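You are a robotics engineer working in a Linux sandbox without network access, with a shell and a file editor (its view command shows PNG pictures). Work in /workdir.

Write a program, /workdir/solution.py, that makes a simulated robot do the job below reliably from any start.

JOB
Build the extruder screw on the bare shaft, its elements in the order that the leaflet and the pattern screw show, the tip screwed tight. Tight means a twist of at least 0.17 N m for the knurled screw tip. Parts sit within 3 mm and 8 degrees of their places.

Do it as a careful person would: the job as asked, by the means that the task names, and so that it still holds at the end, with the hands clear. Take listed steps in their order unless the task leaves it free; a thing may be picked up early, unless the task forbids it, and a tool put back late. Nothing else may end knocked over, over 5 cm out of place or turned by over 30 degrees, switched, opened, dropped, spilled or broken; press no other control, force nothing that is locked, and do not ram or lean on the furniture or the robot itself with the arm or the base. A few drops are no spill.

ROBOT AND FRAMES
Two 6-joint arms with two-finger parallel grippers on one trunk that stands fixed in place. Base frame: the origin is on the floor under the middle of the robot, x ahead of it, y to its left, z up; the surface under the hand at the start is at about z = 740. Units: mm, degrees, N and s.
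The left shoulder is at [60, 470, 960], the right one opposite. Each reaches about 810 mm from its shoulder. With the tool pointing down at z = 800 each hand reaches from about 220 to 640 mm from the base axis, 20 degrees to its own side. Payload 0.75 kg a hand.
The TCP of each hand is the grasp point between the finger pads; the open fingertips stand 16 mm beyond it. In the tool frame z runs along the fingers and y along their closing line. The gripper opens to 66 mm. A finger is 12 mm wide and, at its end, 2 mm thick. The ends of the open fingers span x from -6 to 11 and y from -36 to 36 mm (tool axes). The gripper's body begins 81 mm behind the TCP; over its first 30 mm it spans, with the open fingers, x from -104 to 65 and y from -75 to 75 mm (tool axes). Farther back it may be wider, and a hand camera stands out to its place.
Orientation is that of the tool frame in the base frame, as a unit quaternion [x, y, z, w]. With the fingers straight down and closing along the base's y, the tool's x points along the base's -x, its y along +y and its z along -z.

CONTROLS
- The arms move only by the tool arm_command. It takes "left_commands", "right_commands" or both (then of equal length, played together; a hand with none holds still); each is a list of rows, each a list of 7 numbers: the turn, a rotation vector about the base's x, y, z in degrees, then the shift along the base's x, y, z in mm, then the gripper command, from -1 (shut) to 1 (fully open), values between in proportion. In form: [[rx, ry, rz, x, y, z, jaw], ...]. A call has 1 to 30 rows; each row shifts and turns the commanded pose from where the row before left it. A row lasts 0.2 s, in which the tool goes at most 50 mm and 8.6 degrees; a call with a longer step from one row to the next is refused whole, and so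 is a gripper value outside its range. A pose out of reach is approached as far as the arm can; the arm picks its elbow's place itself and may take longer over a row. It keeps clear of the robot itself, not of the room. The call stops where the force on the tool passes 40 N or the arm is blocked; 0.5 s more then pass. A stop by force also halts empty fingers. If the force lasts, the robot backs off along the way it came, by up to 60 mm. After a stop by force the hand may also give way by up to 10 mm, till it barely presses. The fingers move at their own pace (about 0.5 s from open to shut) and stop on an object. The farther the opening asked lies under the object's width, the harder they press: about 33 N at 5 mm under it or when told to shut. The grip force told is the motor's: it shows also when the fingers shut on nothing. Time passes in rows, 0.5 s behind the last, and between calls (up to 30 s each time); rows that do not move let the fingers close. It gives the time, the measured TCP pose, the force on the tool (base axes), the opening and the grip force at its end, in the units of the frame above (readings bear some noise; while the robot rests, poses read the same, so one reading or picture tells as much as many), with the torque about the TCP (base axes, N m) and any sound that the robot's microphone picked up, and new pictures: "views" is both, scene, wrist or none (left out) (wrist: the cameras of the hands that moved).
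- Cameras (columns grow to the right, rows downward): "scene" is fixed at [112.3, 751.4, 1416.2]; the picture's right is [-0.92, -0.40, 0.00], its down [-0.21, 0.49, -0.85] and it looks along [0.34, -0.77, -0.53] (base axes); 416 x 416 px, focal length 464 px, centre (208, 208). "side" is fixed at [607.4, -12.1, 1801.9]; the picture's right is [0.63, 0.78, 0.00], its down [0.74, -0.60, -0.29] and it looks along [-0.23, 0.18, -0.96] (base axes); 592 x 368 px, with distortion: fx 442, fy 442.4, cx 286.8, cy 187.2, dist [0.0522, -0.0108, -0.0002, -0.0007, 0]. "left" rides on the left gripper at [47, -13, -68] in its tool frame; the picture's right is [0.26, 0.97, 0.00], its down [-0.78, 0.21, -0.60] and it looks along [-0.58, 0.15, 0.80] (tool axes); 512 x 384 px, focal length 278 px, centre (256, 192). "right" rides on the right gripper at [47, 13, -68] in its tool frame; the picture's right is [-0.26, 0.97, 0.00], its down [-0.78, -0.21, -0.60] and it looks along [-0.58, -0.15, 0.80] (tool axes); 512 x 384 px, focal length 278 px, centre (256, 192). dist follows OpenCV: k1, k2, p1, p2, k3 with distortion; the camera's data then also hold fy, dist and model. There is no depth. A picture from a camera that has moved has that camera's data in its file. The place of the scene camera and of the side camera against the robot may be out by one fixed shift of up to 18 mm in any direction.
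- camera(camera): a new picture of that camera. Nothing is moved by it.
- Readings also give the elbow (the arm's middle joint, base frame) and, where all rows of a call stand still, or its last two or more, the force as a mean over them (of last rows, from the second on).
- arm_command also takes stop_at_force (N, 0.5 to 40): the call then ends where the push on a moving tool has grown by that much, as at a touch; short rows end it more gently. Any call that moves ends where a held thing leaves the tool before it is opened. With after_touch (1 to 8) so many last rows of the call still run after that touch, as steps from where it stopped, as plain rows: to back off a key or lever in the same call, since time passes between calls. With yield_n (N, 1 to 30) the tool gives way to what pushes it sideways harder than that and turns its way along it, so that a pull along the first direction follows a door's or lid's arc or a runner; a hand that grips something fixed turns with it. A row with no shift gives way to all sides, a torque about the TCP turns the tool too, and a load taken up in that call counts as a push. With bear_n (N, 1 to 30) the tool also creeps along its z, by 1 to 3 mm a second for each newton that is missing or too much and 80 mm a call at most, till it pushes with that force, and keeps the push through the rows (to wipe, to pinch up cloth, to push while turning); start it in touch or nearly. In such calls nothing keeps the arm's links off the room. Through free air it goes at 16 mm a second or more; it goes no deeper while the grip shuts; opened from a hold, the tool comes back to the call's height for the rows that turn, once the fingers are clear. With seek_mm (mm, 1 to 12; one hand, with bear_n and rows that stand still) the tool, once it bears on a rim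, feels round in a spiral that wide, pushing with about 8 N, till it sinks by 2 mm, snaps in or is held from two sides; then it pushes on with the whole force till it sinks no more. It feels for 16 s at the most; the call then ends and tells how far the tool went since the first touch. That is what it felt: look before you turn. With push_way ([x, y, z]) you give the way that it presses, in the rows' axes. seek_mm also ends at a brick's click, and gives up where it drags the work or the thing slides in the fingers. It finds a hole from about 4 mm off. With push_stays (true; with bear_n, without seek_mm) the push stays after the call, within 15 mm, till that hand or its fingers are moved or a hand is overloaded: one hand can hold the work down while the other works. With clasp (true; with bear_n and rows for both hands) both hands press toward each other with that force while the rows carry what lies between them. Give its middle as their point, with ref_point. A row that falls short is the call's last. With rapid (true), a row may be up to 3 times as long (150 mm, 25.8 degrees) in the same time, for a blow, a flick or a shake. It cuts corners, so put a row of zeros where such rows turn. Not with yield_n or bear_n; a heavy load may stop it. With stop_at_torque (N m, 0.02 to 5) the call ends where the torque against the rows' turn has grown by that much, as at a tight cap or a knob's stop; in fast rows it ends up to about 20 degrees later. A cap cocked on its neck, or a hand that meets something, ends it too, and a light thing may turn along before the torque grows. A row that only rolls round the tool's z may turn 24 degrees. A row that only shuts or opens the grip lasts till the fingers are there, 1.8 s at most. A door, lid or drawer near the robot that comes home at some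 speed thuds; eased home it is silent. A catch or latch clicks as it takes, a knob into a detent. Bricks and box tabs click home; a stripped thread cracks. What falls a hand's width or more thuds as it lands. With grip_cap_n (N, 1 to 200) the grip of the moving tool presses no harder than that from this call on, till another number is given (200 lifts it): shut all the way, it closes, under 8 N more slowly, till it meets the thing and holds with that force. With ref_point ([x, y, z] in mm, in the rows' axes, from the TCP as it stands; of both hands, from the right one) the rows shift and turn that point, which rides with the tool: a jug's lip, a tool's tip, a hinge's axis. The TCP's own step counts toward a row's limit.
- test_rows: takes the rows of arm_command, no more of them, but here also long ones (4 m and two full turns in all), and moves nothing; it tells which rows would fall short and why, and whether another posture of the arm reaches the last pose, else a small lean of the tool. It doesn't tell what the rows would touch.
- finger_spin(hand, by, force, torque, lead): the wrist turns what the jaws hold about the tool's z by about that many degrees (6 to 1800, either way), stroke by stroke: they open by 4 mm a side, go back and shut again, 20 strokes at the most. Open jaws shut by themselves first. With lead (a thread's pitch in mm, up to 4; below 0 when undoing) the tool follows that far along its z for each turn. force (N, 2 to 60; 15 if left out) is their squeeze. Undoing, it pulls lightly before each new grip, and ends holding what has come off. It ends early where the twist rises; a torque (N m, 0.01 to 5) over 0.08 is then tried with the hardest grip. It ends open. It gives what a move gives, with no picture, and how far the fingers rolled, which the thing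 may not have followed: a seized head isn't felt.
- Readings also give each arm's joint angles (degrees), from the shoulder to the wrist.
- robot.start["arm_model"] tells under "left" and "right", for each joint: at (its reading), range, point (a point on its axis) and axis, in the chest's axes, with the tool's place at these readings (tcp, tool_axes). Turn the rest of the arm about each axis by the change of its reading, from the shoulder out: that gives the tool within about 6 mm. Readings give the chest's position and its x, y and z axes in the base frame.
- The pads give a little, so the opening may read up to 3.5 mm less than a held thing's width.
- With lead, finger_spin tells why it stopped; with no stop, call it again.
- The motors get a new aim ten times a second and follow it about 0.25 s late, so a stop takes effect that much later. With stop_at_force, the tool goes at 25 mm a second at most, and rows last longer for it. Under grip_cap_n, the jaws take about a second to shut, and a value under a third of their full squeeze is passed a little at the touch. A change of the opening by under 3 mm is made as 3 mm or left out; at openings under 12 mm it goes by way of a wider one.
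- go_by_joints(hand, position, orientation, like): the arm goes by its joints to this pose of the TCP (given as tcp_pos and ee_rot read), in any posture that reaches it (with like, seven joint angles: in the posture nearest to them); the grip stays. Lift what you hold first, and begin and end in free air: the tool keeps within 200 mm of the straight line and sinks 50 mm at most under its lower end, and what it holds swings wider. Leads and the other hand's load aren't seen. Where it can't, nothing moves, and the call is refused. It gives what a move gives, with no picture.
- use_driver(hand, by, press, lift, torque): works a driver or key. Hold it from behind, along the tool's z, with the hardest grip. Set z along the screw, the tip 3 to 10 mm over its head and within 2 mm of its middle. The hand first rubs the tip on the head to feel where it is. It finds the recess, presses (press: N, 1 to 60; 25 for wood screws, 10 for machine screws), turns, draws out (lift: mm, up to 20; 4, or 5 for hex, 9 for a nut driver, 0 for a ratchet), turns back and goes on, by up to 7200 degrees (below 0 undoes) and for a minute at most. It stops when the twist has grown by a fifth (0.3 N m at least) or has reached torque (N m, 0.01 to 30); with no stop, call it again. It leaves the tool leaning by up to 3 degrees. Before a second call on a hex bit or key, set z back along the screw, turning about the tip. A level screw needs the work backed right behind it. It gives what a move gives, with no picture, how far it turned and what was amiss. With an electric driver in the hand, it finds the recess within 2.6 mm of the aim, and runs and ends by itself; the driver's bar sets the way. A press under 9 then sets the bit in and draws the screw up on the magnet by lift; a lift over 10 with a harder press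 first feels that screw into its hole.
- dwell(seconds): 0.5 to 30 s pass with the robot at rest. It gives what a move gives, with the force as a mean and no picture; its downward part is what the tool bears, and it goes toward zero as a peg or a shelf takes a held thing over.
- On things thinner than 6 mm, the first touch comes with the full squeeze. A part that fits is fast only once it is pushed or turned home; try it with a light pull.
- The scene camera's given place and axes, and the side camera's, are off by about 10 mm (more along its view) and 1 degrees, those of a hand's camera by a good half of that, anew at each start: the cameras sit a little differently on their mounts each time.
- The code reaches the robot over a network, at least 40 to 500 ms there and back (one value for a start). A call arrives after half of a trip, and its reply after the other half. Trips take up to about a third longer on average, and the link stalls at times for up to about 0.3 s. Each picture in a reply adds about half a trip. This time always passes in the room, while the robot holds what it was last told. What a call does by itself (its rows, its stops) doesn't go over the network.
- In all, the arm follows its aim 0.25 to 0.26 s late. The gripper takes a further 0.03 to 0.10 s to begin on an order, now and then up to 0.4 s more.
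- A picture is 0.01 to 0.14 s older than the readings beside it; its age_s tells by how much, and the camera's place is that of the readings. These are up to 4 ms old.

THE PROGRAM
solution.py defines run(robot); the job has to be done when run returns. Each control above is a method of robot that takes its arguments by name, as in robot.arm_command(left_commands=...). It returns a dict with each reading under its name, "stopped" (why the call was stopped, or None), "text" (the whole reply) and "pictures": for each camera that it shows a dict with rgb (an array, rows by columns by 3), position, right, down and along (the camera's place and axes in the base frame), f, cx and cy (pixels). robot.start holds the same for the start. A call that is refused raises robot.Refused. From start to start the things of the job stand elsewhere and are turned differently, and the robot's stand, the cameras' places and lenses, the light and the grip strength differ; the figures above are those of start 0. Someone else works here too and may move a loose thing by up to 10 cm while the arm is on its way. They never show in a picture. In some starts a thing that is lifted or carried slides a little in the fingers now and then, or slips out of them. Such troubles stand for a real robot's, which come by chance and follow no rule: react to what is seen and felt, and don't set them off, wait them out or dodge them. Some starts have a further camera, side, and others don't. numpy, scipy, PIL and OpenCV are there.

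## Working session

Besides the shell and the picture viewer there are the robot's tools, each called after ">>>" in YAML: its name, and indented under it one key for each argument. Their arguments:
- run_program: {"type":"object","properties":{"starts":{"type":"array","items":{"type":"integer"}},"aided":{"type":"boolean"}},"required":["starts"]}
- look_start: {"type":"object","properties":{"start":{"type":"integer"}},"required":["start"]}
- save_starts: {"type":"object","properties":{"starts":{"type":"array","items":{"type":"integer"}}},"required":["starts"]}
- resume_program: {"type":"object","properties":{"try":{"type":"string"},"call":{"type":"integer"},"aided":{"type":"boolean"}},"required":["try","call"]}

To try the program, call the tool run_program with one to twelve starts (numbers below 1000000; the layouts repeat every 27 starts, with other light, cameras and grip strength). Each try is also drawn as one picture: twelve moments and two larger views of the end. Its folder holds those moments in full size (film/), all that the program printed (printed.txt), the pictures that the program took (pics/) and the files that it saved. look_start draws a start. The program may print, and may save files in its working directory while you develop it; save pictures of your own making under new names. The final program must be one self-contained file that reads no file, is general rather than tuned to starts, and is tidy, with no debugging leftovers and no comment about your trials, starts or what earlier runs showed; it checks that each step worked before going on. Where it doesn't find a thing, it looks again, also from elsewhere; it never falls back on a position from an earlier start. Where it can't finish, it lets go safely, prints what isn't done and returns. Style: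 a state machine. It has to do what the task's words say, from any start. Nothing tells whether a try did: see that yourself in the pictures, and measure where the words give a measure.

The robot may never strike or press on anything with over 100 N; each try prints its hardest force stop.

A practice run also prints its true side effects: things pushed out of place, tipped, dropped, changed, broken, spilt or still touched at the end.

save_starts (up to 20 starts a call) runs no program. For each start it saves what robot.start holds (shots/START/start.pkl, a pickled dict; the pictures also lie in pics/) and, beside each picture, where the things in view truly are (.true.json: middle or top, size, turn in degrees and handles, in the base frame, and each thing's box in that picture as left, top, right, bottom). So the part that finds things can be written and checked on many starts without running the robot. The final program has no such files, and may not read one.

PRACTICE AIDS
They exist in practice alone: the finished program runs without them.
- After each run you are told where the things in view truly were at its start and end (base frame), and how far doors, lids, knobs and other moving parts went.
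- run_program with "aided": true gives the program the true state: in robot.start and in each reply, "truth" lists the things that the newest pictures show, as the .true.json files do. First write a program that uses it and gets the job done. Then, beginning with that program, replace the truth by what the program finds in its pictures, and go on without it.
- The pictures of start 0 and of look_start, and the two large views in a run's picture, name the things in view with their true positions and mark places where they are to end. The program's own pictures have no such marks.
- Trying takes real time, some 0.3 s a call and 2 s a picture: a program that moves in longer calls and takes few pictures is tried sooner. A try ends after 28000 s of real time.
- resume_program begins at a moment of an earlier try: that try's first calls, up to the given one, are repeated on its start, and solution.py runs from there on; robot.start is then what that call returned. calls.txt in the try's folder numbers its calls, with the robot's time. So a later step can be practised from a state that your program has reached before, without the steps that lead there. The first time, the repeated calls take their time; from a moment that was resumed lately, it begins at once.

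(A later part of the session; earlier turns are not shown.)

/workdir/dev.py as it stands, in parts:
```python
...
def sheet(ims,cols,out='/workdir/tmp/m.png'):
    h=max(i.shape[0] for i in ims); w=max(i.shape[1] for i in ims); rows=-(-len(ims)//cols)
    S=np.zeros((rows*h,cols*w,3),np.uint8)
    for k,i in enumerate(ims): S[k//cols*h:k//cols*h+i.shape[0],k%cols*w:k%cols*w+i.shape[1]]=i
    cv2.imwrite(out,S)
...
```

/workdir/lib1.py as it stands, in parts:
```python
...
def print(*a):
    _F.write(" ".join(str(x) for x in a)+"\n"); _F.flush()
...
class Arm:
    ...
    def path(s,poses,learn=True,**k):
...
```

>>> run_program:
  starts: [143,118,119,120,121,122,123,124,125]
  aided: false

```text
start 143: the program ran to its end; ended at 2044 s after 929 calls; force stops 0; side effects: none; picture: runs/046_start143/film.png
truly, at the start (base frame, mm): feed element middle [500.0, -112.0, 752.0], turned 77.0 degrees; feed element middle [472.0, -287.0, 752.0], turned -137.0 degrees; metering element middle [404.0, -370.0, 748.0], turned -107.0 degrees; kneading block middle [285.0, 136.0, 750.0], turned 138.0 degrees; kneading block middle [264.0, -18.0, 750.0], turned -29.0 degrees; reverse element middle [417.0, -12.0, 746.0], turned 83.0 degrees; feed element middle [317.0, -323.0, 752.0], turned -108.0 degrees; metering element middle [315.0, -154.0, 748.0], turned 147.0 degrees; toothed mixer middle [265.0, -375.0, 747.0], turned -101.0 degrees; metering element middle [518.0, 1.0, 748.0], turned -21.0 degrees; metering element middle [237.0, -159.0, 748.0], turned -143.0 degrees; knurled screw tip middle [327.0, -36.0, 752.0], turned -131.0 degrees
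truly, at the end (base frame, mm): feed element middle [390.0, -100.0, 892.0], turned 90.0 degrees; feed element middle [390.0, -100.0, 776.0], turned 90.0 degrees; metering element middle [390.0, -100.0, 820.0], turned 90.0 degrees; kneading block middle [390.0, -100.0, 858.0], turned 90.0 degrees; kneading block middle [390.0, -100.0, 838.0], turned -89.0 degrees; reverse element middle [390.0, -100.0, 874.0], turned 90.0 degrees; feed element middle [390.0, -100.0, 800.0], turned 90.0 degrees; metering element middle [390.0, -100.0, 942.0], turned -89.0 degrees; toothed mixer middle [390.0, -100.0, 927.0], turned 90.0 degrees; metering element middle [390.0, -100.0, 958.0], turned -90.0 degrees; metering element middle [390.0, -100.0, 912.0], turned 91.0 degrees; knurled screw tip middle [390.0, -100.0, 980.0], turned -32.0 degrees
The screw is built and its tip is tight.

start 118: the program ran to its end; ended at 2030 s after 940 calls; force stops 0; side effects: none; picture: runs/046_start118/film.png
truly, at the start (base frame, mm): feed element middle [445.0, -213.0, 752.0], turned -16.0 degrees; feed element middle [501.0, -254.0, 752.0], turned 7.0 degrees; metering element middle [299.0, -288.0, 748.0], turned -113.0 degrees; kneading block middle [553.0, -112.0, 750.0], turned -79.0 degrees; kneading block middle [218.0, -92.0, 750.0], turned 131.0 degrees; reverse element middle [337.0, -98.0, 746.0], turned -147.0 degrees; feed element middle [323.0, -215.0, 752.0], turned 164.0 degrees; metering element middle [373.0, 102.0, 748.0], turned -81.0 degrees; toothed mixer middle [370.0, -37.0, 747.0], turned 95.0 degrees; metering element middle [508.0, -27.0, 748.0], turned -6.0 degrees; metering element middle [265.0, -328.0, 748.0], turned -13.0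 degrees; knurled screw tip middle [385.0, -261.0, 752.0], turned 114.0 degrees
truly, at the end (base frame, mm): feed element middle [417.0, -135.0, 892.0], turned -136.0 degrees; feed element middle [417.0, -134.0, 800.0], turned 45.0 degrees; metering element middle [417.0, -135.0, 820.0], turned -135.0 degrees; kneading block middle [417.0, -135.0, 858.0], turned -136.0 degrees; kneading block middle [417.0, -135.0, 838.0], turned 44.0 degrees; reverse element middle [417.0, -135.0, 874.0], turned 44.0 degrees; feed element middle [417.0, -134.0, 776.0], turned -136.0 degrees; metering element middle [417.0, -135.0, 942.0], turned -137.0 degrees; toothed mixer middle [417.0, -135.0, 927.0], turned 43.0 degrees; metering element middle [417.0, -135.0, 958.0], turned 45.0 degrees; metering element middle [417.0, -134.0, 912.0], turned -135.0 degrees; knurled screw tip middle [417.0, -134.0, 980.0], turned 10.0 degrees; pellet jar middle [389.0, -728.0, 820.0], turned -150.0 degrees
pick: the mixer is no longer where it was
The screw is built and its tip is tight.

start 119: the program ran to its end; ended at 2094 s after 987 calls; force stops 0; side effects: none; picture: runs/046_start119/film.png
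truly, at the start (base frame, mm): feed element middle [439.0, 187.0, 752.0], turned 67.0 degrees; feed element middle [336.0, -102.0, 752.0], turned -11.0 degrees; metering element middle [238.0, -87.0, 748.0], turned -137.0 degrees; kneading block middle [419.0, 275.0, 750.0], turned 124.0 degrees; kneading block middle [246.0, -244.0, 750.0], turned 117.0 degrees; reverse element middle [462.0, 42.0, 746.0], turned -166.0 degrees; feed element middle [331.0, -246.0, 752.0], turned 143.0 degrees; metering element middle [196.0, 29.0, 748.0], turned -130.0 degrees; toothed mixer middle [399.0, -172.0, 747.0], turned 111.0 degrees; metering element middle [342.0, 149.0, 748.0], turned 30.0 degrees; metering element middle [487.0, -81.0, 748.0], turned -145.0 degrees; knurled screw tip middle [546.0, 131.0, 752.0], turned -91.0 degrees
truly, at the end (base frame, mm): feed element middle [390.0, 0.0, 776.0], turned 90.0 degrees; feed element middle [390.0, 0.0, 891.0], turned -90.0 degrees; metering element middle [390.0, 0.0, 820.0], turned 90.0 degrees; kneading block middle [390.0, 0.0, 858.0], turned -89.0 degrees; kneading block middle [390.0, 0.0, 838.0], turned 90.0 degrees; reverse element middle [390.0, 0.0, 873.0], turned -88.0 degrees; feed element middle [390.0, 0.0, 800.0], turned 90.0 degrees; metering element middle [196.0, 29.0, 748.0], turned -130.0 degrees; toothed mixer middle [390.0, 0.0, 926.0], turned -90.0 degrees; metering element middle [390.0, 0.0, 911.0], turned 90.0 degrees; metering element middle [487.0, -81.0, 748.0], turned -145.0 degrees; knurled screw tip middle [583.0, 209.0, 751.0], turned -49.0 degrees
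thread: the mixer sits badly in the fingers
check: the mixer is not on the stack
Not found: mixer.
Not done: fit the mixer, fit the metering, fit the metering, fit the tip, tighten the tip.

start 120: the program ran to its end; ended at 1912 s after 964 calls; force stops 0; side effects: none; picture: runs/046_start120/film.png
truly, at the start (base frame, mm): feed element middle [344.0, -209.0, 752.0], turned 1.0 degrees; feed element middle [456.0, 69.0, 752.0], turned 17.0 degrees; metering element middle [378.0, 120.0, 748.0], turned -6.0 degrees; kneading block middle [307.0, -129.0, 750.0], turned 171.0 degrees; kneading block middle [264.0, 114.0, 750.0], turned -155.0 degrees; reverse element middle [417.0, 252.0, 746.0], turned 36.0 degrees; feed element middle [414.0, -60.0, 752.0], turned -73.0 degrees; metering element middle [335.0, 169.0, 748.0], turned 17.0 degrees; toothed mixer middle [345.0, 72.0, 747.0], turned 104.0 degrees; metering element middle [268.0, 176.0, 748.0], turned -37.0 degrees; metering element middle [275.0, 39.0, 748.0], turned -93.0 degrees; knurled screw tip middle [225.0, -43.0, 752.0], turned -158.0 degrees
truly, at the end (base frame, mm): feed element middle [340.0, 0.0, 800.0], turned -94.0 degrees; feed element middle [340.0, 0.0, 776.0], turned 90.0 degrees; metering element middle [340.0, 0.0, 942.0], turned 90.0 degrees; kneading block middle [340.0, 0.0, 858.0], turned -90.0 degrees; kneading block middle [340.0, 0.0, 838.0], turned -90.0 degrees; reverse element middle [340.0, 0.0, 874.0], turned -90.0 degrees; feed element middle [340.0, 0.0, 892.0], turned -91.0 degrees; metering element middle [340.0, 0.0, 820.0], turned 90.0 degrees; toothed mixer middle [340.0, 0.0, 927.0], turned 90.0 degrees; metering element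 middle [340.0, 0.0, 912.0], turned 90.0 degrees; metering element middle [340.0, 0.0, 958.0], turned -90.0 degrees; knurled screw tip middle [340.0, 0.0, 980.0], turned 54.0 degrees
The screw is built and its tip is tight.

start 121: the program ran to its end; ended at 1819 s after 1009 calls; force stops 0; side effects: none; picture: runs/046_start121/film.png
truly, at the start (base frame, mm): feed element middle [548.0, -66.0, 752.0], turned -4.0 degrees; feed element middle [258.0, -75.0, 752.0], turned -70.0 degrees; metering element middle [311.0, -116.0, 748.0], turned -177.0 degrees; kneading block middle [379.0, 355.0, 750.0], turned -155.0 degrees; kneading block middle [350.0, 154.0, 750.0], turned -13.0 degrees; reverse element middle [618.0, 196.0, 746.0], turned -52.0 degrees; feed element middle [459.0, -203.0, 752.0], turned 85.0 degrees; metering element middle [427.0, 209.0, 748.0], turned 159.0 degrees; toothed mixer middle [468.0, -49.0, 747.0], turned -142.0 degrees; metering element middle [290.0, 280.0, 748.0], turned 10.0 degrees; metering element middle [304.0, -21.0, 748.0], turned 64.0 degrees; knurled screw tip middle [561.0, 166.0, 752.0], turned -98.0 degrees
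truly, at the end (base frame, mm): feed element middle [440.0, 100.0, 892.0], turned 90.0 degrees; feed element middle [440.0, 100.0, 776.0], turned -90.0 degrees; metering element middle [440.0, 100.0, 958.0], turned -90.0 degrees; kneading block middle [440.0, 100.0, 838.0], turned -89.0 degrees; kneading block middle [440.0, 100.0, 858.0], turned -90.0 degrees; reverse element middle [440.0, 100.0, 874.0], turned -90.0 degrees; feed element middle [440.0, 100.0, 800.0], turned 91.0 degrees; metering element middle [440.0, 100.0, 820.0], turned -91.0 degrees; toothed mixer middle [440.0, 100.0, 927.0], turned -90.0 degrees; metering element middle [440.0, 100.0, 912.0], turned -90.0 degrees; metering element middle [440.0, 100.0, 942.0], turned 90.0 degrees; knurled screw tip middle [440.0, 100.0, 980.0], turned 24.0 degrees
pick: the feed is no longer where it was
The screw is built and its tip is tight.

start 122: the program ran to its end; ended at 1742 s after 1000 calls; force stops 0; side effects: none; picture: runs/046_start122/film.png
truly, at the start (base frame, mm): feed element middle [400.0, 85.0, 752.0], turned -130.0 degrees; feed element middle [443.0, -368.0, 752.0], turned -97.0 degrees; metering element middle [280.0, 102.0, 748.0], turned 144.0 degrees; kneading block middle [370.0, -278.0, 750.0], turned 68.0 degrees; kneading block middle [541.0, -40.0, 750.0], turned 108.0 degrees; reverse element middle [363.0, 216.0, 746.0], turned -128.0 degrees; feed element middle [487.0, 35.0, 752.0], turned 66.0 degrees; metering element middle [550.0, 82.0, 748.0], turned -49.0 degrees; toothed mixer middle [376.0, -192.0, 747.0], turned -97.0 degrees; metering element middle [350.0, 145.0, 748.0], turned -75.0 degrees; metering element middle [479.0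, -193.0, 748.0], turned 18.0 degrees; knurled screw tip middle [336.0, -118.0, 752.0], turned 0.0 degrees
truly, at the end (base frame, mm): feed element middle [440.0, -50.0, 800.0], turned -90.0 degrees; feed element middle [440.0, -50.0, 776.0], turned -90.0 degrees; metering element middle [440.0, -50.0, 912.0], turned 90.0 degrees; kneading block middle [440.0, -50.0, 838.0], turned -90.0 degrees; kneading block middle [440.0, -50.0, 858.0], turned 90.0 degrees; reverse element middle [440.0, -50.0, 874.0], turned -90.0 degrees; feed element middle [440.0, -50.0, 892.0], turned 90.0 degrees; metering element middle [440.0, -50.0, 958.0], turned -90.0 degrees; toothed mixer middle [440.0, -50.0, 927.0], turned 90.0 degrees; metering element middle [440.0, -50.0, 942.0], turned -90.0 degrees; metering element middle [440.0, -50.0, 820.0], turned 90.0 degrees; knurled screw tip middle [440.0, -50.0, 980.0], turned 168.0 degrees
pick: the feed is no longer where it was
thread: left arm: stopped in row 6 (left hand): the held thing left the tool; the commanded pose is now the measured one
The screw is built and its tip is tight.

start 123: the program ran to its end; ended at 1808 s after 970 calls; force stops 0; side effects: none; picture: runs/046_start123/film.png
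truly, at the start (base frame, mm): feed element middle [386.0, 201.0, 752.0], turned -152.0 degrees; feed element middle [556.0, -287.0, 752.0], turned -106.0 degrees; metering element middle [561.0, 165.0, 748.0], turned 125.0 degrees; kneading block middle [390.0, 119.0, 750.0], turned -153.0 degrees; kneading block middle [350.0, -368.0, 750.0], turned 32.0 degrees; reverse element middle [319.0, 51.0, 746.0], turned -24.0 degrees; feed element middle [320.0, -200.0, 752.0], turned -35.0 degrees; metering element middle [522.0, 10.0, 748.0], turned 85.0 degrees; toothed mixer middle [248.0, 55.0, 747.0], turned 176.0 degrees; metering element middle [321.0, -16.0, 748.0], turned 148.0 degrees; metering element middle [435.0, -113.0, 748.0], turned 11.0 degrees; knurled screw tip middle [553.0, -102.0, 752.0], turned -109.0 degrees
truly, at the end (base frame, mm): feed element middle [440.0, 0.0, 776.0], turned -90.0 degrees; feed element middle [440.0, 0.0, 892.0], turned -91.0 degrees; metering element middle [440.0, 0.0, 942.0], turned 90.0 degrees; kneading block middle [440.0, 0.0, 838.0], turned -90.0 degrees; kneading block middle [440.0, 0.0, 858.0], turned 90.0 degrees; reverse element middle [440.0, 0.0, 874.0], turned -91.0 degrees; feed element middle [440.0, 0.0, 800.0], turned -90.0 degrees; metering element middle [440.0, 0.0, 958.0], turned 89.0 degrees; toothed mixer middle [440.0, 0.0, 927.0], turned 90.0 degrees; metering element middle [440.0, 0.0, 912.0], turned -91.0 degrees; metering element middle [440.0, 0.0, 820.0], turned 90.0 degrees; knurled screw tip middle [440.0, 0.0, 980.0], turned 159.0 degrees
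thread: right arm: stopped in row 6 (right hand): the held thing left the tool; the commanded pose is now the measured one
The screw is built and its tip is tight.

start 124: the program ran to its end; ended at 1991 s after 911 calls; force stops 0; side effects: none; picture: runs/046_start124/film.png
truly, at the start (base frame, mm): feed element middle [292.0, 232.0, 752.0], turned -30.0 degrees; feed element middle [259.0, -237.0, 752.0], turned 52.0 degrees; metering element middle [261.0, -55.0, 748.0], turned -13.0 degrees; kneading block middle [482.0, 122.0, 750.0], turned -150.0 degrees; kneading block middle [303.0, 47.0, 750.0], turned -41.0 degrees; reverse element middle [353.0, 77.0, 746.0], turned 87.0 degrees; feed element middle [397.0, -104.0, 752.0], turned -138.0 degrees; metering element middle [435.0, 254.0, 748.0], turned 161.0 degrees; toothed mixer middle [497.0, 66.0, 747.0], turned -15.0 degrees; metering element middle [273.0, 286.0, 748.0], turned 98.0 degrees; metering element middle [517.0, 202.0, 748.0], turned -148.0 degrees; knurled screw tip middle [311.0, -192.0, 752.0], turned 39.0 degrees
truly, at the end (base frame, mm): feed element middle [390.0, 0.0, 776.0], turned -90.0 degrees; feed element middle [390.0, 0.0, 892.0], turned -91.0 degrees; metering element middle [390.0, 0.0, 820.0], turned -89.0 degrees; kneading block middle [390.0, 0.0, 858.0], turned -91.0 degrees; kneading block middle [390.0, 0.0, 838.0], turned -89.0 degrees; reverse element middle [390.0, 0.0, 874.0], turned 89.0 degrees; feed element middle [390.0, 0.0, 800.0], turned -90.0 degrees; metering element middle [390.0, 0.0, 912.0], turned 89.0 degrees; toothed mixer middle [390.0, 0.0, 927.0], turned -91.0 degrees; metering element middle [390.0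, 0.0, 958.0], turned -86.0 degrees; metering element middle [390.0, 0.0, 942.0], turned -91.0 degrees; knurled screw tip middle [390.0, 0.0, 980.0], turned 51.0 degrees
pick: the reverse is no longer where it was
The screw is built and its tip is tight.

start 125: the program ran to its end; ended at 2021 s after 932 calls; force stops 0; side effects: none; picture: runs/046_start125/film.png
truly, at the start (base frame, mm): feed element middle [432.0, 204.0, 752.0], turned -99.0 degrees; feed element middle [383.0, -166.0, 752.0], turned 56.0 degrees; metering element middle [224.0, 36.0, 748.0], turned 99.0 degrees; kneading block middle [449.0, 7.0, 750.0], turned -144.0 degrees; kneading block middle [436.0, -266.0, 750.0], turned 109.0 degrees; reverse element middle [235.0, -47.0, 746.0], turned 11.0 degrees; feed element middle [320.0, -57.0, 752.0], turned 55.0 degrees; metering element middle [498.0, 245.0, 748.0], turned -143.0 degrees; toothed mixer middle [444.0, 79.0, 747.0], turned 13.0 degrees; metering element middle [472.0, -218.0, 748.0], turned -101.0 degrees; metering element middle [285.0, 2.0, 748.0], turned -80.0 degrees; knurled screw tip middle [297.0, -262.0, 752.0], turned -18.0 degrees
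truly, at the end (base frame, mm): feed element middle [390.0, -50.0, 892.0], turned -91.0 degrees; feed element middle [390.0, -50.0, 776.0], turned -90.0 degrees; metering element middle [390.0, -50.0, 942.0], turned -90.0 degrees; kneading block middle [390.0, -50.0, 858.0], turned -91.0 degrees; kneading block middle [390.0, -50.0, 838.0], turned -91.0 degrees; reverse element middle [390.0, -50.0, 874.0], turned 89.0 degrees; feed element middle [390.0, -50.0, 800.0], turned 90.0 degrees; metering element middle [390.0, -50.0, 958.0], turned 90.0 degrees; toothed mixer middle [390.0, -50.0, 927.0], turned 91.0 degrees; metering element middle [390.0, -50.0, 820.0], turned -90.0 degrees; metering element middle [390.0, -50.0, 912.0], turned 91.0 degrees; knurled screw tip middle [390.0, -50.0, 980.0], turned 155.0 degrees
pick: the reverse is no longer where it was
The screw is built and its tip is tight.
```

```bash
cd /workdir; cp solution.py final_046.py
cat > tmp/k.py <<'E'
from dev import *
import glob
fs=sorted(glob.glob('/workdir/runs/046_start119/pics/*.png'),key=lambda p:int(os.path.basename(p).split('_')[0]))
print(len(fs),[os.path.basename(f)[:-4] for f in fs[-110:]])
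E
./py tmp/k.py; cat src/f_shapes.py
```

```text
217 ['599_right', '602_right', '605_right', '608_right', '614_right', '618_right', '631_right', '634_right', '650_right', '653_right', '656_right', '665_left', '669_right', '673_right', '676_right', '679_right', '684_left', '689_right', '694_left', '699_right', '703_left', '706_left', '709_left', '712_left', '718_right', '723_left', '728_right', '731_right', '734_right', '739_left', '742_left', '747_right', '750_right', '754_left', '759_right', '762_right', '767_left', '770_left', '773_left', '777_left', '782_right', '786_left', '790_right', '794_left', '798_right', '801_right', '807_left', '812_right', '815_right', '820_left', '823_left', '826_left', '831_right', '834_right', '839_right', '842_right', '845_right', '848_right', '853_left', '856_left', '860_left', '863_left', '869_right', '872_right', '875_right', '881_left', '884_left', '889_right', '894_left', '897_left', '902_right', '906_right', '909_right', '913_left', '916_left', '919_left', '922_left', '927_right', '932_left', '937_right', '941_right', '944_right', '949_left', '952_left', '955_left', '959_right', '964_left', '967_left', '971_left', '974_left', '978_left', '983_right', '986_right', '990_left', '993_left', '998_right', '1002_left', '1005_left', '1008_left', '1012_right', '1015_right', '1020_left', '1023_left', '1027_left', '1030_left', '1033_left', '1037_right', '1040_right', '1044_right', '1047_right']


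# ---------------------------------------------------------------- shapes, and fitting them to edges

class Wire:
    """Straight edges; each is seen only from the side that its normal points to."""

    def __init__(self, edges, spacing):
        points, tangents, faces = [], [], []
        for start, end, face in np.array(edges, float):
            count = int(norm(end - start) / spacing) + 1
            points.append(start + (end - start) * (np.arange(count)[:, None] + 0.5) / count)
            tangents.append(np.tile(unit(end - start), (count, 1)))
            faces.append(np.tile(face, (count, 1)))
        self.points, self.tangents, self.faces = np.vstack(points), np.vstack(tangents), np.vstack(faces)

    def edges(self, eye):
        rays = unit(self.points - eye)
        seen = (self.faces * rays).sum(1) < -0.12
        return self.points[seen], unit(np.cross(self.tangents, rays))[seen]


def frame_edges(corners, face=UP):
    return [(a, b, face) for a, b in zip(corners, np.roll(corners, -1, 0))]


class Solid:
    """A stack of slices (bottom, top, radius by angle and height, rims) along z, with a bore or none."""

    def __init__(self, slices, bore=None, around=72, rise=1.5):
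        self.bottom, self.top = slices[0][0], slices[-1][1]
        degrees, levels = np.arange(360) * RAD, np.arange(self.bottom + 0.125, self.top, 0.25)
        self.radii = np.zeros((len(levels), 360))
        self.hole = bore(degrees, 0) - 0.6 if bore else np.full(360, -1.0)
        self.skins, rims = [], []
        angles = np.arange(around)[None] * 360 / around * RAD
        for bottom, top, radius, ends in slices:
            within = (levels >= bottom) & (levels < top)
            self.radii[within] = radius(degrees[None], levels[within, None])
            count = int(np.clip((top - bottom) / rise, 2, 40))
            z = bottom + (np.arange(count)[:, None] + 0.5) * (top - bottom) / count
            round_way = self.ring(radius, angles + 0.01, z) - self.ring(radius, angles - 0.01, z)
            up_way = self.ring(radius, angles, z + 0.02) - self.ring(radius, angles, z - 0.02)
            self.skins.append((self.ring(radius, angles, z), unit(np.cross(round_way, up_way))))
            rims += [self.rim(radius, z) for z, drawn in zip((bottom, top), ends) if drawn]
        if bore:
            rims += [self.rim(bore, z) for z in (self.bottom, self.top)]
        self.rims, self.tangents = (np.vstack(part) for part in zip(*rims))

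    @staticmethod
    def ring(radius, angle, z):
        r = radius(angle, z) + 0 * (angle + z)
        return np.stack([r * np.cos(angle), r * np.sin(angle), z + 0 * r], -1)

    def rim(self, radius, z):
        fine = self.ring(radius, np.arange(721) * 0.5 * RAD, z)
        run = np.r_[0, np.cumsum(norm(np.diff(fine, axis=0)))]
        count = int(np.clip(run[-1] / 0.9, 12, 80))
        at = np.searchsorted(run, (np.arange(count) + 0.5) * run[-1] / count).clip(1, len(fine) - 2)
        return fine[at], unit(fine[at + 1] - fine[at - 1])

    def contains(self, points):
        level = np.floor((points[..., 2] - self.bottom) * 4).astype(int)
        angle = np.rint(heading(points)).astype(int) % 360
        r = np.hypot(points[..., 0], points[..., 1])
        outer = self.radii[level.clip(0, len(self.radii) - 1), angle]
        return (level >= 0) & (level < len(self.radii)) & (r < outer - 0.25) & (r > self.hole[angle] + 0.25)

    def edges(self, eye):
        """Rims and silhouettes seen from a point, with their normals across the line of sight."""
        points, normals = [self.rims], [unit(np.cross(self.tangents, self.rims - eye))]
        for skin, faces in self.skins:
            facing = (faces * unit(skin - eye)).sum(-1)
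            for axis in (0, 1):
                other = np.roll(facing, -1, axis)
                turns = facing * other < 0
                turns[-1] &= axis == 1
                share = (facing[turns] / (facing[turns] - other[turns]))[:, None]
                points.append(skin[turns] * (1 - share) + np.roll(skin, -1, axis)[turns] * share)
                normals.append(unit(faces[turns] * (1 - share) + np.roll(faces, -1, axis)[turns] * share))
        points, normals = np.vstack(points), np.vstack(normals)
        sight = points[:, None] + unit(eye - points)[:, None] * np.geomspace(0.6, 36, 22)[:, None]
        seen = ~self.contains(sight).any(1)
        return points[seen], normals[seen]


def lobes(angle, outer=12.95, root=8.1):
    """The two-lobed, self-wiping cross-section of the screw."""
    flank = 2 * np.arccos((outer + root) / (2 * outer))
    along = np.clip(np.pi / 4 + flank / 2 - np.abs(wrap(angle, np.pi)), 0, flank)
    return np.sqrt((outer + root) ** 2 - (outer * np.sin(along)) ** 2) - outer * np.cos(along)


def flatted(radius, half_width):
    return lambda angle, z: np.minimum(radius, half_width / np.maximum(np.abs(np.sin(angle)), 1e-6))


def profile(*points):
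    """A round slice through points (height, radius)."""
    return lambda angle, z: np.interp(z, *zip(*points))


def flighted(height, hand):
    return Solid([(-height / 2, height / 2, lambda angle, z: lobes(angle - hand * np.pi * (z / height + 0.5)), (1, 1))],
                 BORE, rise=height / 14)


def teeth(angle, _):
    return np.interp(np.abs(wrap(angle / RAD, 45)), [6.5, 13], [12.7, 8.8])


BORE = flatted(6.5, 5.2)
HEIGHTS = {"feed": 24, "metering": 16, "kneading": 20, "reverse": 12, "mixer": 14, "tip": 29}
SHAPES = {
    "feed": flighted(24, 1),
    "metering": flighted(16, 1),
    "reverse": flighted(12, -1),
    "kneading": Solid([(4 * i - 10, 4 * i - 6, lambda angle, z, i=i: lobes(angle - i * np.pi / 4, 12.7, 8.0), (1, 1))
                       for i in range(5)], BORE),
    "mixer": Solid([(-7, -2, teeth, (1, 1)), (-2, 2, profile((0, 8.8)), (0, 0)), (2, 7, teeth, (1, 1))],
                   BORE, around=144, rise=2.5),
    "tip": Solid([(-14.5, -14.4, profile((0, 2.9)), (1, 0)),
                  (-14.5, -1.1, profile((-14.5, 11.7), (-13.9, 12.3)), (1, 1)),
                  (-1.1, 14.4, profile((-1.1, 12.3), (4.5, 10.4), (10.5, 6.6), (14.4, 1.5)), (0, 0))], rise=1.0),
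}
PLATE_CORNERS = np.array([(-35, -40, 0), (35, -40, 0), (35, 40, 0), (-35, 40, 0)], float)
PLATE = Wire(frame_edges(PLATE_CORNERS)
             + [(a - 10 * UP, b - 10 * UP, unit(a + b)) for a, b, _ in frame_edges(PLATE_CORNERS)]
             + frame_edges(PLATE_CORNERS * [0.2, 0.65, 1] - [26, 0, 0]), 2.5)
SHEET_LEAN = 62


def on_sheet(*points):
    """Points of the leaflet, given as (to the right, upward along the sheet) from the middle of its foot."""
    return np.array([(up * np.cos(SHEET_LEAN * RAD), -right, up * np.sin(SHEET_LEAN * RAD)) for right, up in points])


SHEET_FACE = ry(-SHEET_LEAN)[:, 2]
SHEET_CORNERS = on_sheet((-210, 0), (210, 0), (210, 299), (-210, 299))
SHEET_PANEL = on_sheet((113, 9), (193, 9), (193, 80), (113, 80))
SHEET = Wire(frame_edges(SHEET_CORNERS, SHEET_FACE) + 3 * frame_edges(SHEET_PANEL, SHEET_FACE)
             + [(*on_sheet((right, 6), (right, 271)), SHEET_FACE) for right in (-101, 0, 101)]
             + [(*on_sheet((-202, up), (202, up)), SHEET_FACE) for up in (96, 185)], 7)


def bare_shaft(stack_top):
    """The part of the shaft that stands out of the stack, about the top of its stud."""
    def section(angle, z):
        return np.minimum(flatted(5.45, 4.0)(angle + np.pi / 2, z), np.interp(z, [-16, -13], [5.45, 2.6]))

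    low = stack_top + 2 - STUD_TOP
    slices = [(max(low, -13), -1, profile((0, 3.0)), (0, 1)), (-1, 0, profile((-1, 3.0), (0, 2.0)), (0, 1))]
    if low < -18:
        slices = [(max(low, -70), -16, section, (0, 1)), (-16, -13, section, (0, 0))] + slices
    return Solid(slices, rise=1.3)


class Fit:
    """A shape's pose in a view, with what the edges tell about it: rows @ (turn, shift) = values."""

    def __init__(self, view, shape, axes, place):
        self.view, self.shape, self.axes, self.place = view, shape, axes, np.array(place, float)
        self.score, self.seen = 0.0, 0.0
        self.rows, self.values = np.zeros((6, 6)), np.zeros(6)

    def outline(self):
        """The shape's edge points that the view could show, their pixels and their normals."""
        view = self.view
        points, normals = self.shape.edges((view.eye - self.place) @ self.axes)
        points = points @ self.axes.T + self.place
        shown = view.shows(points)
        self.seen = shown.mean()
        points, normals = points[shown], normals[shown] @ self.axes.T @ view.axes
        return points, view.project(points), unit(normals[:, :2])

    def search(self, reach, level=True, mask=None):
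        """Shift the shape by up to so many millimetres, on its level or across the view, its middle within a mask."""
        view = self.view
        points, pixels, normals = self.outline()
        if len(points) >= 12:
            scale = view.scale(self.place)
            shifts, scores = view.search(pixels, normals, int(min(reach * scale, 45)) + 1)
            aims = view.project(self.place) + shifts
            scores = scores if mask is None else scores - 1 + view.sample(mask, aims)
            aim, self.score = aims[scores.argmax()], scores.max()
            self.place = view.on_level(aim, self.place[2]) if level else view.eye + view.ray(aim) * view.focal / scale
        return self

    def refine(self, spread, reaches=(3, 2.5, 2, 1.5, 1.5), frame=np.eye(3)):
        """Move the shape onto the edges; spread is how freely it may turn and shift in the frame's axes."""
        view, axes, place = self.view, self.axes, self.place
        basis = np.kron(np.eye(2), frame) * spread
        change = np.zeros(6)
        for reach in reaches:
            points, pixels, normals = self.outline()
            if len(points) < 12:
                self.score = 0.0
                return self
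            offset, weight = view.match(pixels, normals, reach)
            self.score = (weight * np.exp(-(offset / 1.2) ** 2)).mean()
            weight = weight / (1 + (offset / (0.4 * reach)) ** 2) * min(1, 120 / len(points))
            motion = view.motion(points, normals, self.place)
            information, pull = motion.T * weight @ motion, motion.T @ (weight * offset)
            step = np.linalg.solve(basis.T @ information @ basis + np.eye(6), basis.T @ pull - change)
            change += step
            self.axes, self.place = turn((basis @ change)[:3]) @ axes, place + (basis @ change)[3:]
        self.rows = np.linalg.cholesky(information + 1e-7 * np.eye(6)).T
        self.values = np.linalg.solve(self.rows.T, pull - information @ basis @ step)
        return self
```

```bash
cd /workdir; cat > tmp/k.py <<'E'
from dev import *
import glob
fs=sorted(glob.glob('/workdir/runs/046_start119/pics/*.png'),key=lambda p:int(os.path.basename(p).split('_')[0]))
fs=[f for f in fs if 590<=int(os.path.basename(f).split('_')[0])<=665]
ims=[]
for f in fs:
    im=cv2.resize(cv2.imread(f)[::-1,::-1],None,fx=.66,fy=.66); cv2.putText(im,os.path.basename(f),(4,14),0,.5,(0,255,255)); ims.append(im)
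sheet(ims,4)
E
./py tmp/k.py
```

```text
(no output)
```

View /workdir/tmp/m.png

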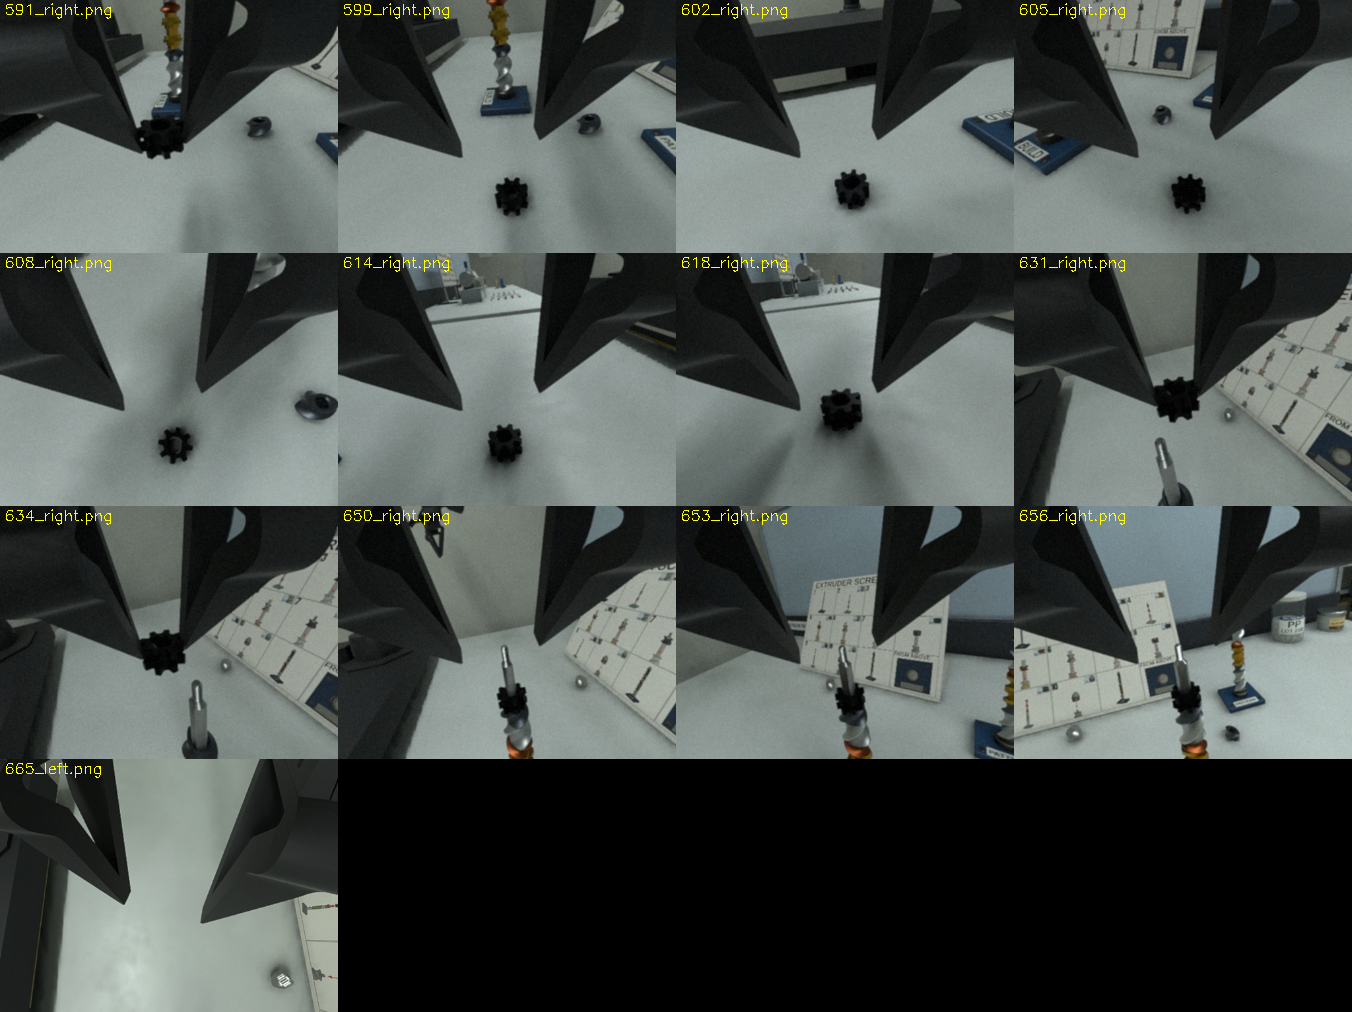

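```bash
cd /workdir; ./build.sh tmp/job.py; grep -h "^check" runs/04[125]_*/out.txt | awk '{print $2,$3}' | sort -k1,1 -k2,2n | awk '{a[$1]=a[$1]" "$2; n[$1]++} END{for(k in a){split(a[k],v," "); print k,n[k],v[1],v[2],v[3],v[4],v[5],v[6],"med",v[int(n[k]/2)]}}'; cat src/n_hand.py; sed -n '/def state/,/^def [a-z]*(/p;/def pics/,/^def /p' tmp/dev.py | head -50
```

```text
kneading 40 0.38 0.39 0.41 0.41 0.44 0.44 med 0.47
tip 18 0.47 0.49 0.51 0.52 0.53 0.58 med 0.63
feed 60 0.38 0.39 0.41 0.42 0.43 0.43 med 0.49
reverse 20 0.46 0.46 0.47 0.48 0.48 0.51 med 0.54
mixer 20 0.35 0.35 0.36 0.37 0.37 0.39 med 0.43
metering 80 0.33 0.39 0.41 0.44 0.44 0.45 med 0.55


# ---------------------------------------------------------------- a part in the fingers

class Grip:
    """A part that an arm holds, with its pose in the tool frame."""

    def __init__(self, arm, kind, axes, place):
        self.arm, self.kind = arm, kind
        self.failures = 0
        self.keep(axes, place)
        self.first_place = self.place

    def keep(self, axes, place):
        """Take a pose in the base frame, less what the flat pads don't allow."""
        tool, tcp = self.arm.pose
        axes, place = tool.T @ axes, (place - tcp) @ tool
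        self.axes = straightened(axes, axes[:, 2] * [1, 0, 1])
        self.place = self.arm.load = place * [1, 0, 1]

    @property
    def pose(self):
        tool, tcp = self.arm.pose
        return tool @ self.axes, tcp + tool @ self.place

    @property
    def foot(self):
        """The middle of the part's underside."""
        axes, place = self.pose
        return place - HEIGHTS[self.kind] / 2 * axes[:, 2]

    @property
    def holds(self):
        return self.arm.jaw < 0 and 9 < self.arm.gap < 34

    def make_sure(self):
        if not self.holds:
            raise Trouble(f"the {self.kind} is not in the fingers")

    def tool_for(self, axes, foot):
        """The tool's pose that gives the part this attitude and underside."""
        tool = axes @ self.axes.T
        return tool, foot + HEIGHTS[self.kind] / 2 * axes[..., 2] - tool @ self.place

    def depth(self, tool):
        """How far the part reaches below the TCP when the tool has this attitude."""
        rise = (tool @ self.axes)[2, 2]
        rim = -1.1 if self.kind == "tip" and rise < 0 else HEIGHTS[self.kind] / 2
        return rim * abs(rise) + 12.3 * np.sqrt(max(1 - rise ** 2, 0)) - (tool @ self.place)[2]

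    def measure(self, view):
        """Find the part between the fingers, also where it has slid to, and hide it from other fits."""
        self.make_sure()
        (axes, place), closing, shape = self.pose, self.arm.pose[0][:, 1], SHAPES[self.kind]
        frame = np.array([np.cross(closing, axes[:, 2]), closing, axes[:, 2]]).T
        spread = [0.5, 1.5, 4, 1.0, 0.4, 1.0]
        fit = Fit(view, shape, axes, place).refine(spread, frame=frame)
        slid = sorted((Fit(view, shape, turn(frame @ [0, tilt, spin]) @ axes, place).search(14, level=False)
                       for tilt in range(-12, 13, 6) for spin in ((0,) if self.kind == "tip" else (-12, 0, 12))),
                      key=lambda other: -other.score)[:5]
        for other in slid:
            other.place -= closing * ((other.place - place) @ closing)
            other.refine([0.5, 3, 5, 3, 0.4, 3], (4, 3, 2.5, 2, 1.5, 1.5), frame)
        best = max(slid + [fit], key=lambda other: other.score + 0.05 * (other is fit)
                   - (0.015 if self.kind == "tip" else 0.01) * abs(turn_of(other.axes @ axes.T) @ closing))
        note("grip", self.kind, round(fit.score, 2), round(best.score, 2), round(fit.seen, 2), (best.place - place) @ frame, turn_of(best.axes @ axes.T) @ frame)
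        if best.score > 0.3:
            self.keep(best.axes, best.place)
        axes, place = self.pose
        half = HEIGHTS[self.kind] / 2 + 0.5
        hide_hull(view.open, view, post_points((0, 0), -half, half, 14) @ axes.T + place)
        view.maps = None
        return best.scoresed: can't read tmp/dev.py: No such file or directory
```

>>> run_program:
  starts: [119,122,123]
  aided: true

```text
start 119: the program ran to its end; ended at 1997 s after 1075 calls; force stops 0; side effects: none; picture: runs/047_start119/film.png
truly, at the start (base frame, mm): feed element middle [439.0, 187.0, 752.0], turned 67.0 degrees; feed element middle [336.0, -102.0, 752.0], turned -11.0 degrees; metering element middle [238.0, -87.0, 748.0], turned -137.0 degrees; kneading block middle [419.0, 275.0, 750.0], turned 124.0 degrees; kneading block middle [246.0, -244.0, 750.0], turned 117.0 degrees; reverse element middle [462.0, 42.0, 746.0], turned -166.0 degrees; feed element middle [331.0, -246.0, 752.0], turned 143.0 degrees; metering element middle [196.0, 29.0, 748.0], turned -130.0 degrees; toothed mixer middle [399.0, -172.0, 747.0], turned 111.0 degrees; metering element middle [342.0, 149.0, 748.0], turned 30.0 degrees; metering element middle [487.0, -81.0, 748.0], turned -145.0 degrees; knurled screw tip middle [546.0, 131.0, 752.0], turned -91.0 degrees
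truly, at the end (base frame, mm): feed element middle [390.0, 0.0, 892.0], turned 90.0 degrees; feed element middle [390.0, 0.0, 800.0], turned -90.0 degrees; metering element middle [390.0, 0.0, 942.0], turned -89.0 degrees; kneading block middle [390.0, 0.0, 858.0], turned -90.0 degrees; kneading block middle [390.0, 0.0, 838.0], turned 92.0 degrees; reverse element middle [390.0, 0.0, 874.0], turned -87.0 degrees; feed element middle [390.0, 0.0, 776.0], turned 90.0 degrees; metering element middle [390.0, 0.0, 958.0], turned 89.0 degrees; toothed mixer middle [390.0, 0.0, 927.0], turned 93.0 degrees; metering element middle [390.0, 0.0, 912.0], turned 90.0 degrees; metering element middle [390.0, 0.0, 820.0], turned -90.0 degrees; knurled screw tip middle [390.0, 0.0, 980.0], turned -78.0 degrees
thread: right arm: stopped in row 4 (right hand): the held thing left the tool; the commanded pose is now the measured one
The screw is built and its tip is tight.

start 122: the program ran to its end; ended at 1784 s after 1036 calls; force stops 0; side effects: none; picture: runs/047_start122/film.png
truly, at the start (base frame, mm): feed element middle [400.0, 85.0, 752.0], turned -130.0 degrees; feed element middle [443.0, -368.0, 752.0], turned -97.0 degrees; metering element middle [280.0, 102.0, 748.0], turned 144.0 degrees; kneading block middle [370.0, -278.0, 750.0], turned 68.0 degrees; kneading block middle [541.0, -40.0, 750.0], turned 108.0 degrees; reverse element middle [363.0, 216.0, 746.0], turned -128.0 degrees; feed element middle [487.0, 35.0, 752.0], turned 66.0 degrees; metering element middle [550.0, 82.0, 748.0], turned -49.0 degrees; toothed mixer middle [376.0, -192.0, 747.0], turned -97.0 degrees; metering element middle [350.0, 145.0,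 748.0], turned -75.0 degrees; metering element middle [479.0, -193.0, 748.0], turned 18.0 degrees; knurled screw tip middle [336.0, -118.0, 752.0], turned 0.0 degrees
truly, at the end (base frame, mm): feed element middle [440.0, -50.0, 800.0], turned -91.0 degrees; feed element middle [440.0, -50.0, 776.0], turned 90.0 degrees; metering element middle [440.0, -50.0, 958.0], turned -90.0 degrees; kneading block middle [440.0, -50.0, 858.0], turned 90.0 degrees; reverse element middle [440.0, -50.0, 874.0], turned -90.0 degrees; feed element middle [440.0, -50.0, 892.0], turned 90.0 degrees; metering element middle [440.0, -50.0, 942.0], turned -91.0 degrees; toothed mixer middle [440.0, -50.0, 927.0], turned 89.0 degrees; metering element middle [440.0, -50.0, 912.0], turned -91.0 degrees; metering element middle [440.0, -50.0, 820.0], turned 90.0 degrees; knurled screw tip middle [440.0, -50.0, 980.0], turned 109.0 degrees
pick: right arm: stopped in row 7 (right hand): the held thing left the tool; the commanded pose is now the measured one
pick: right arm: stopped in row 8 (right hand): the held thing left the tool; the commanded pose is now the measured one
The screw is built and its tip is tight.

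start 123: the program ran to its end; ended at 1797 s after 964 calls; force stops 0; side effects: none; picture: runs/047_start123/film.png
truly, at the start (base frame, mm): feed element middle [386.0, 201.0, 752.0], turned -152.0 degrees; feed element middle [556.0, -287.0, 752.0], turned -106.0 degrees; metering element middle [561.0, 165.0, 748.0], turned 125.0 degrees; kneading block middle [390.0, 119.0, 750.0], turned -153.0 degrees; kneading block middle [350.0, -368.0, 750.0], turned 32.0 degrees; reverse element middle [319.0, 51.0, 746.0], turned -24.0 degrees; feed element middle [320.0, -200.0, 752.0], turned -35.0 degrees; metering element middle [522.0, 10.0, 748.0], turned 85.0 degrees; toothed mixer middle [248.0, 55.0, 747.0], turned 176.0 degrees; metering element middle [321.0, -16.0, 748.0], turned 148.0 degrees; metering element middle [435.0, -113.0, 748.0], turned 11.0 degrees; knurled screw tip middle [553.0, -102.0, 752.0], turned -109.0 degrees
truly, at the end (base frame, mm): feed element middle [440.0, 0.0, 776.0], turned -90.0 degrees; feed element middle [440.0, 0.0, 892.0], turned -90.0 degrees; metering element middle [440.0, 0.0, 942.0], turned 89.0 degrees; kneading block middle [440.0, 0.0, 838.0], turned -90.0 degrees; kneading block middle [440.0, 0.0, 858.0], turned 90.0 degrees; reverse element middle [440.0, 0.0, 874.0], turned -90.0 degrees; feed element middle [440.0, 0.0, 800.0], turned -90.0 degrees; metering element middle [440.0, 0.0, 958.0], turned 89.0 degrees; toothed mixer middle [440.0, 0.0, 927.0], turned 88.0 degrees; metering element middle [440.0, 0.0, 912.0], turned 90.0 degrees; metering element middle [440.0, 0.0, 820.0], turned 90.0 degrees; knurled screw tip middle [440.0, 0.0, 980.0], turned 139.0 degrees
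pick: right arm: stopped in row 5 (right hand): the held thing left the tool; the commanded pose is now the measured one
pick: left arm: stopped in row 8 (left hand): the held thing left the tool; the commanded pose is now the measured one
The screw is built and its tip is tight.
```

```bash
cd /workdir; cp final_046.py solution.py; grep -h "^check" runs/047_start119/out.txt; cat py; f=$(find . -maxdepth 2 -name dev.py -not -path "./src*"); echo $f; grep -n "^def \|^class " $f; sed -n '/^def state/,/^def [a-z]*(.*):$/p' $f | head -30;  sed -n '/^def pics/,/^def [a-z]*(.*):$/p' $f | head -30
```

```text
check feed 0.39 [-1.29 -0.15  0.29]
check feed 0.35 [-0.31  0.23 -0.25]
check metering 0.47 [-0.01  0.49 -0.34]
check kneading 0.35 [-0.5  -0.03  0.05]
check kneading 0.48 [ 0.06  0.19 -0.3 ]
check reverse 0.59 [ 0.67  0.41 -0.76]
check feed 0.64 [ 0.4   0.92 -0.35]
check metering 0.6 [ 0.44 -0.05 -0.9 ]
check mixer 0.29 [ 0.1   0.13 -0.77]
check mixer 0.32 [-0.62 -0.1  -1.11]
check metering 0.38 [ 0.15  0.06 -0.79]
check metering 0.41 [ 0.71  0.37 -0.9 ]
check tip 0.68 [0.52 0.84 0.45]
#!/bin/bash
cd /workdir; rm -f tmp/m.png; OMP_NUM_THREADS=1 OPENBLAS_NUM_THREADS=1 PYTHONPATH=/workdir:$PYTHONPATH python "$@"
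./dev.py
2:def load(*names):
13:def draw(view,items,scale=2,box=None,norm_=True,gamma=1):
26:def label(im,t,y=12):
28:def sheet(ims,cols,out='/workdir/tmp/m.png'):
33:class Fake:
35:def shots(run):
42:def views(run):
49:def calib(run,verbose=False):
66:class Replay:
78:def closeups(run):
83:def true_axes(t):
86:def aimed(v):
90:def crop(v,f,size=200,dots=True,mm=24):
93:def supervised(run):
100:def fake_bench(L,rng=None):
106:def lags(run,upto=None):
120:def trace(run,a,b,word=None,joints=False):
131:def pics(run,a,b,state=None):
144:def state(run,name=None,k=-1):
148:def restore(path,robot):
152:def simulate(B,verbose=False,limit=40):
def state(run,name=None,k=-1):
    st=pickle.load(open(f'/workdir/shots/0/start.pkl','rb')); ns=[int(l.split()[2]) for l in open(f'/workdir/runs/{run}/out.txt') if l.startswith('STATE '+(name or ''))]
    return restore(f'/workdir/runs/{run}/states/{ns[k]}.z',Fake(st))[0]
_restore=restore
def restore(path,robot):
def pics(run,a,b,state=None):
    """views of the camera calls a..b of a run, located with the errors of the next checkpoint"""
    import os
    st,log=pickle.load(open(f'/workdir/runs/{run}/log.pkl','rb')); ns=sorted(int(f[:-2]) for f in os.listdir(f'/workdir/runs/{run}/states')); n0=ns[0]
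    n=state or min([x for x in ns if x>=b] or ns[-1:]); job,s=restore(f'/workdir/runs/{run}/states/{n}.z',Fake(st)); arms={x.name:x for x in job.bench.arms}; V=[]
    for i in range(max(a-3,n0),min(b,len(log)+n0)):
        nm,k,r=log[i-n0]
        if 'left_tcp_pos' in r:
            for x in arms.values(): x.take_readings(r)
        if nm=='camera' and i+1>=a:
            v=View(r['pictures'][k['camera']],arms[k['camera']]).locate(); hide_fingers(v); v.n=i+1; v.truth=[t for t in r.get('truth') or [] if t['name'] in KIND]; V.append(v)
    return job,V
STATIONS.update({1:(390,200),8:(390,-100),14:(440,-50),23:(440,150),22:(390,-200)})
def state(run,name=None,k=-1):
```

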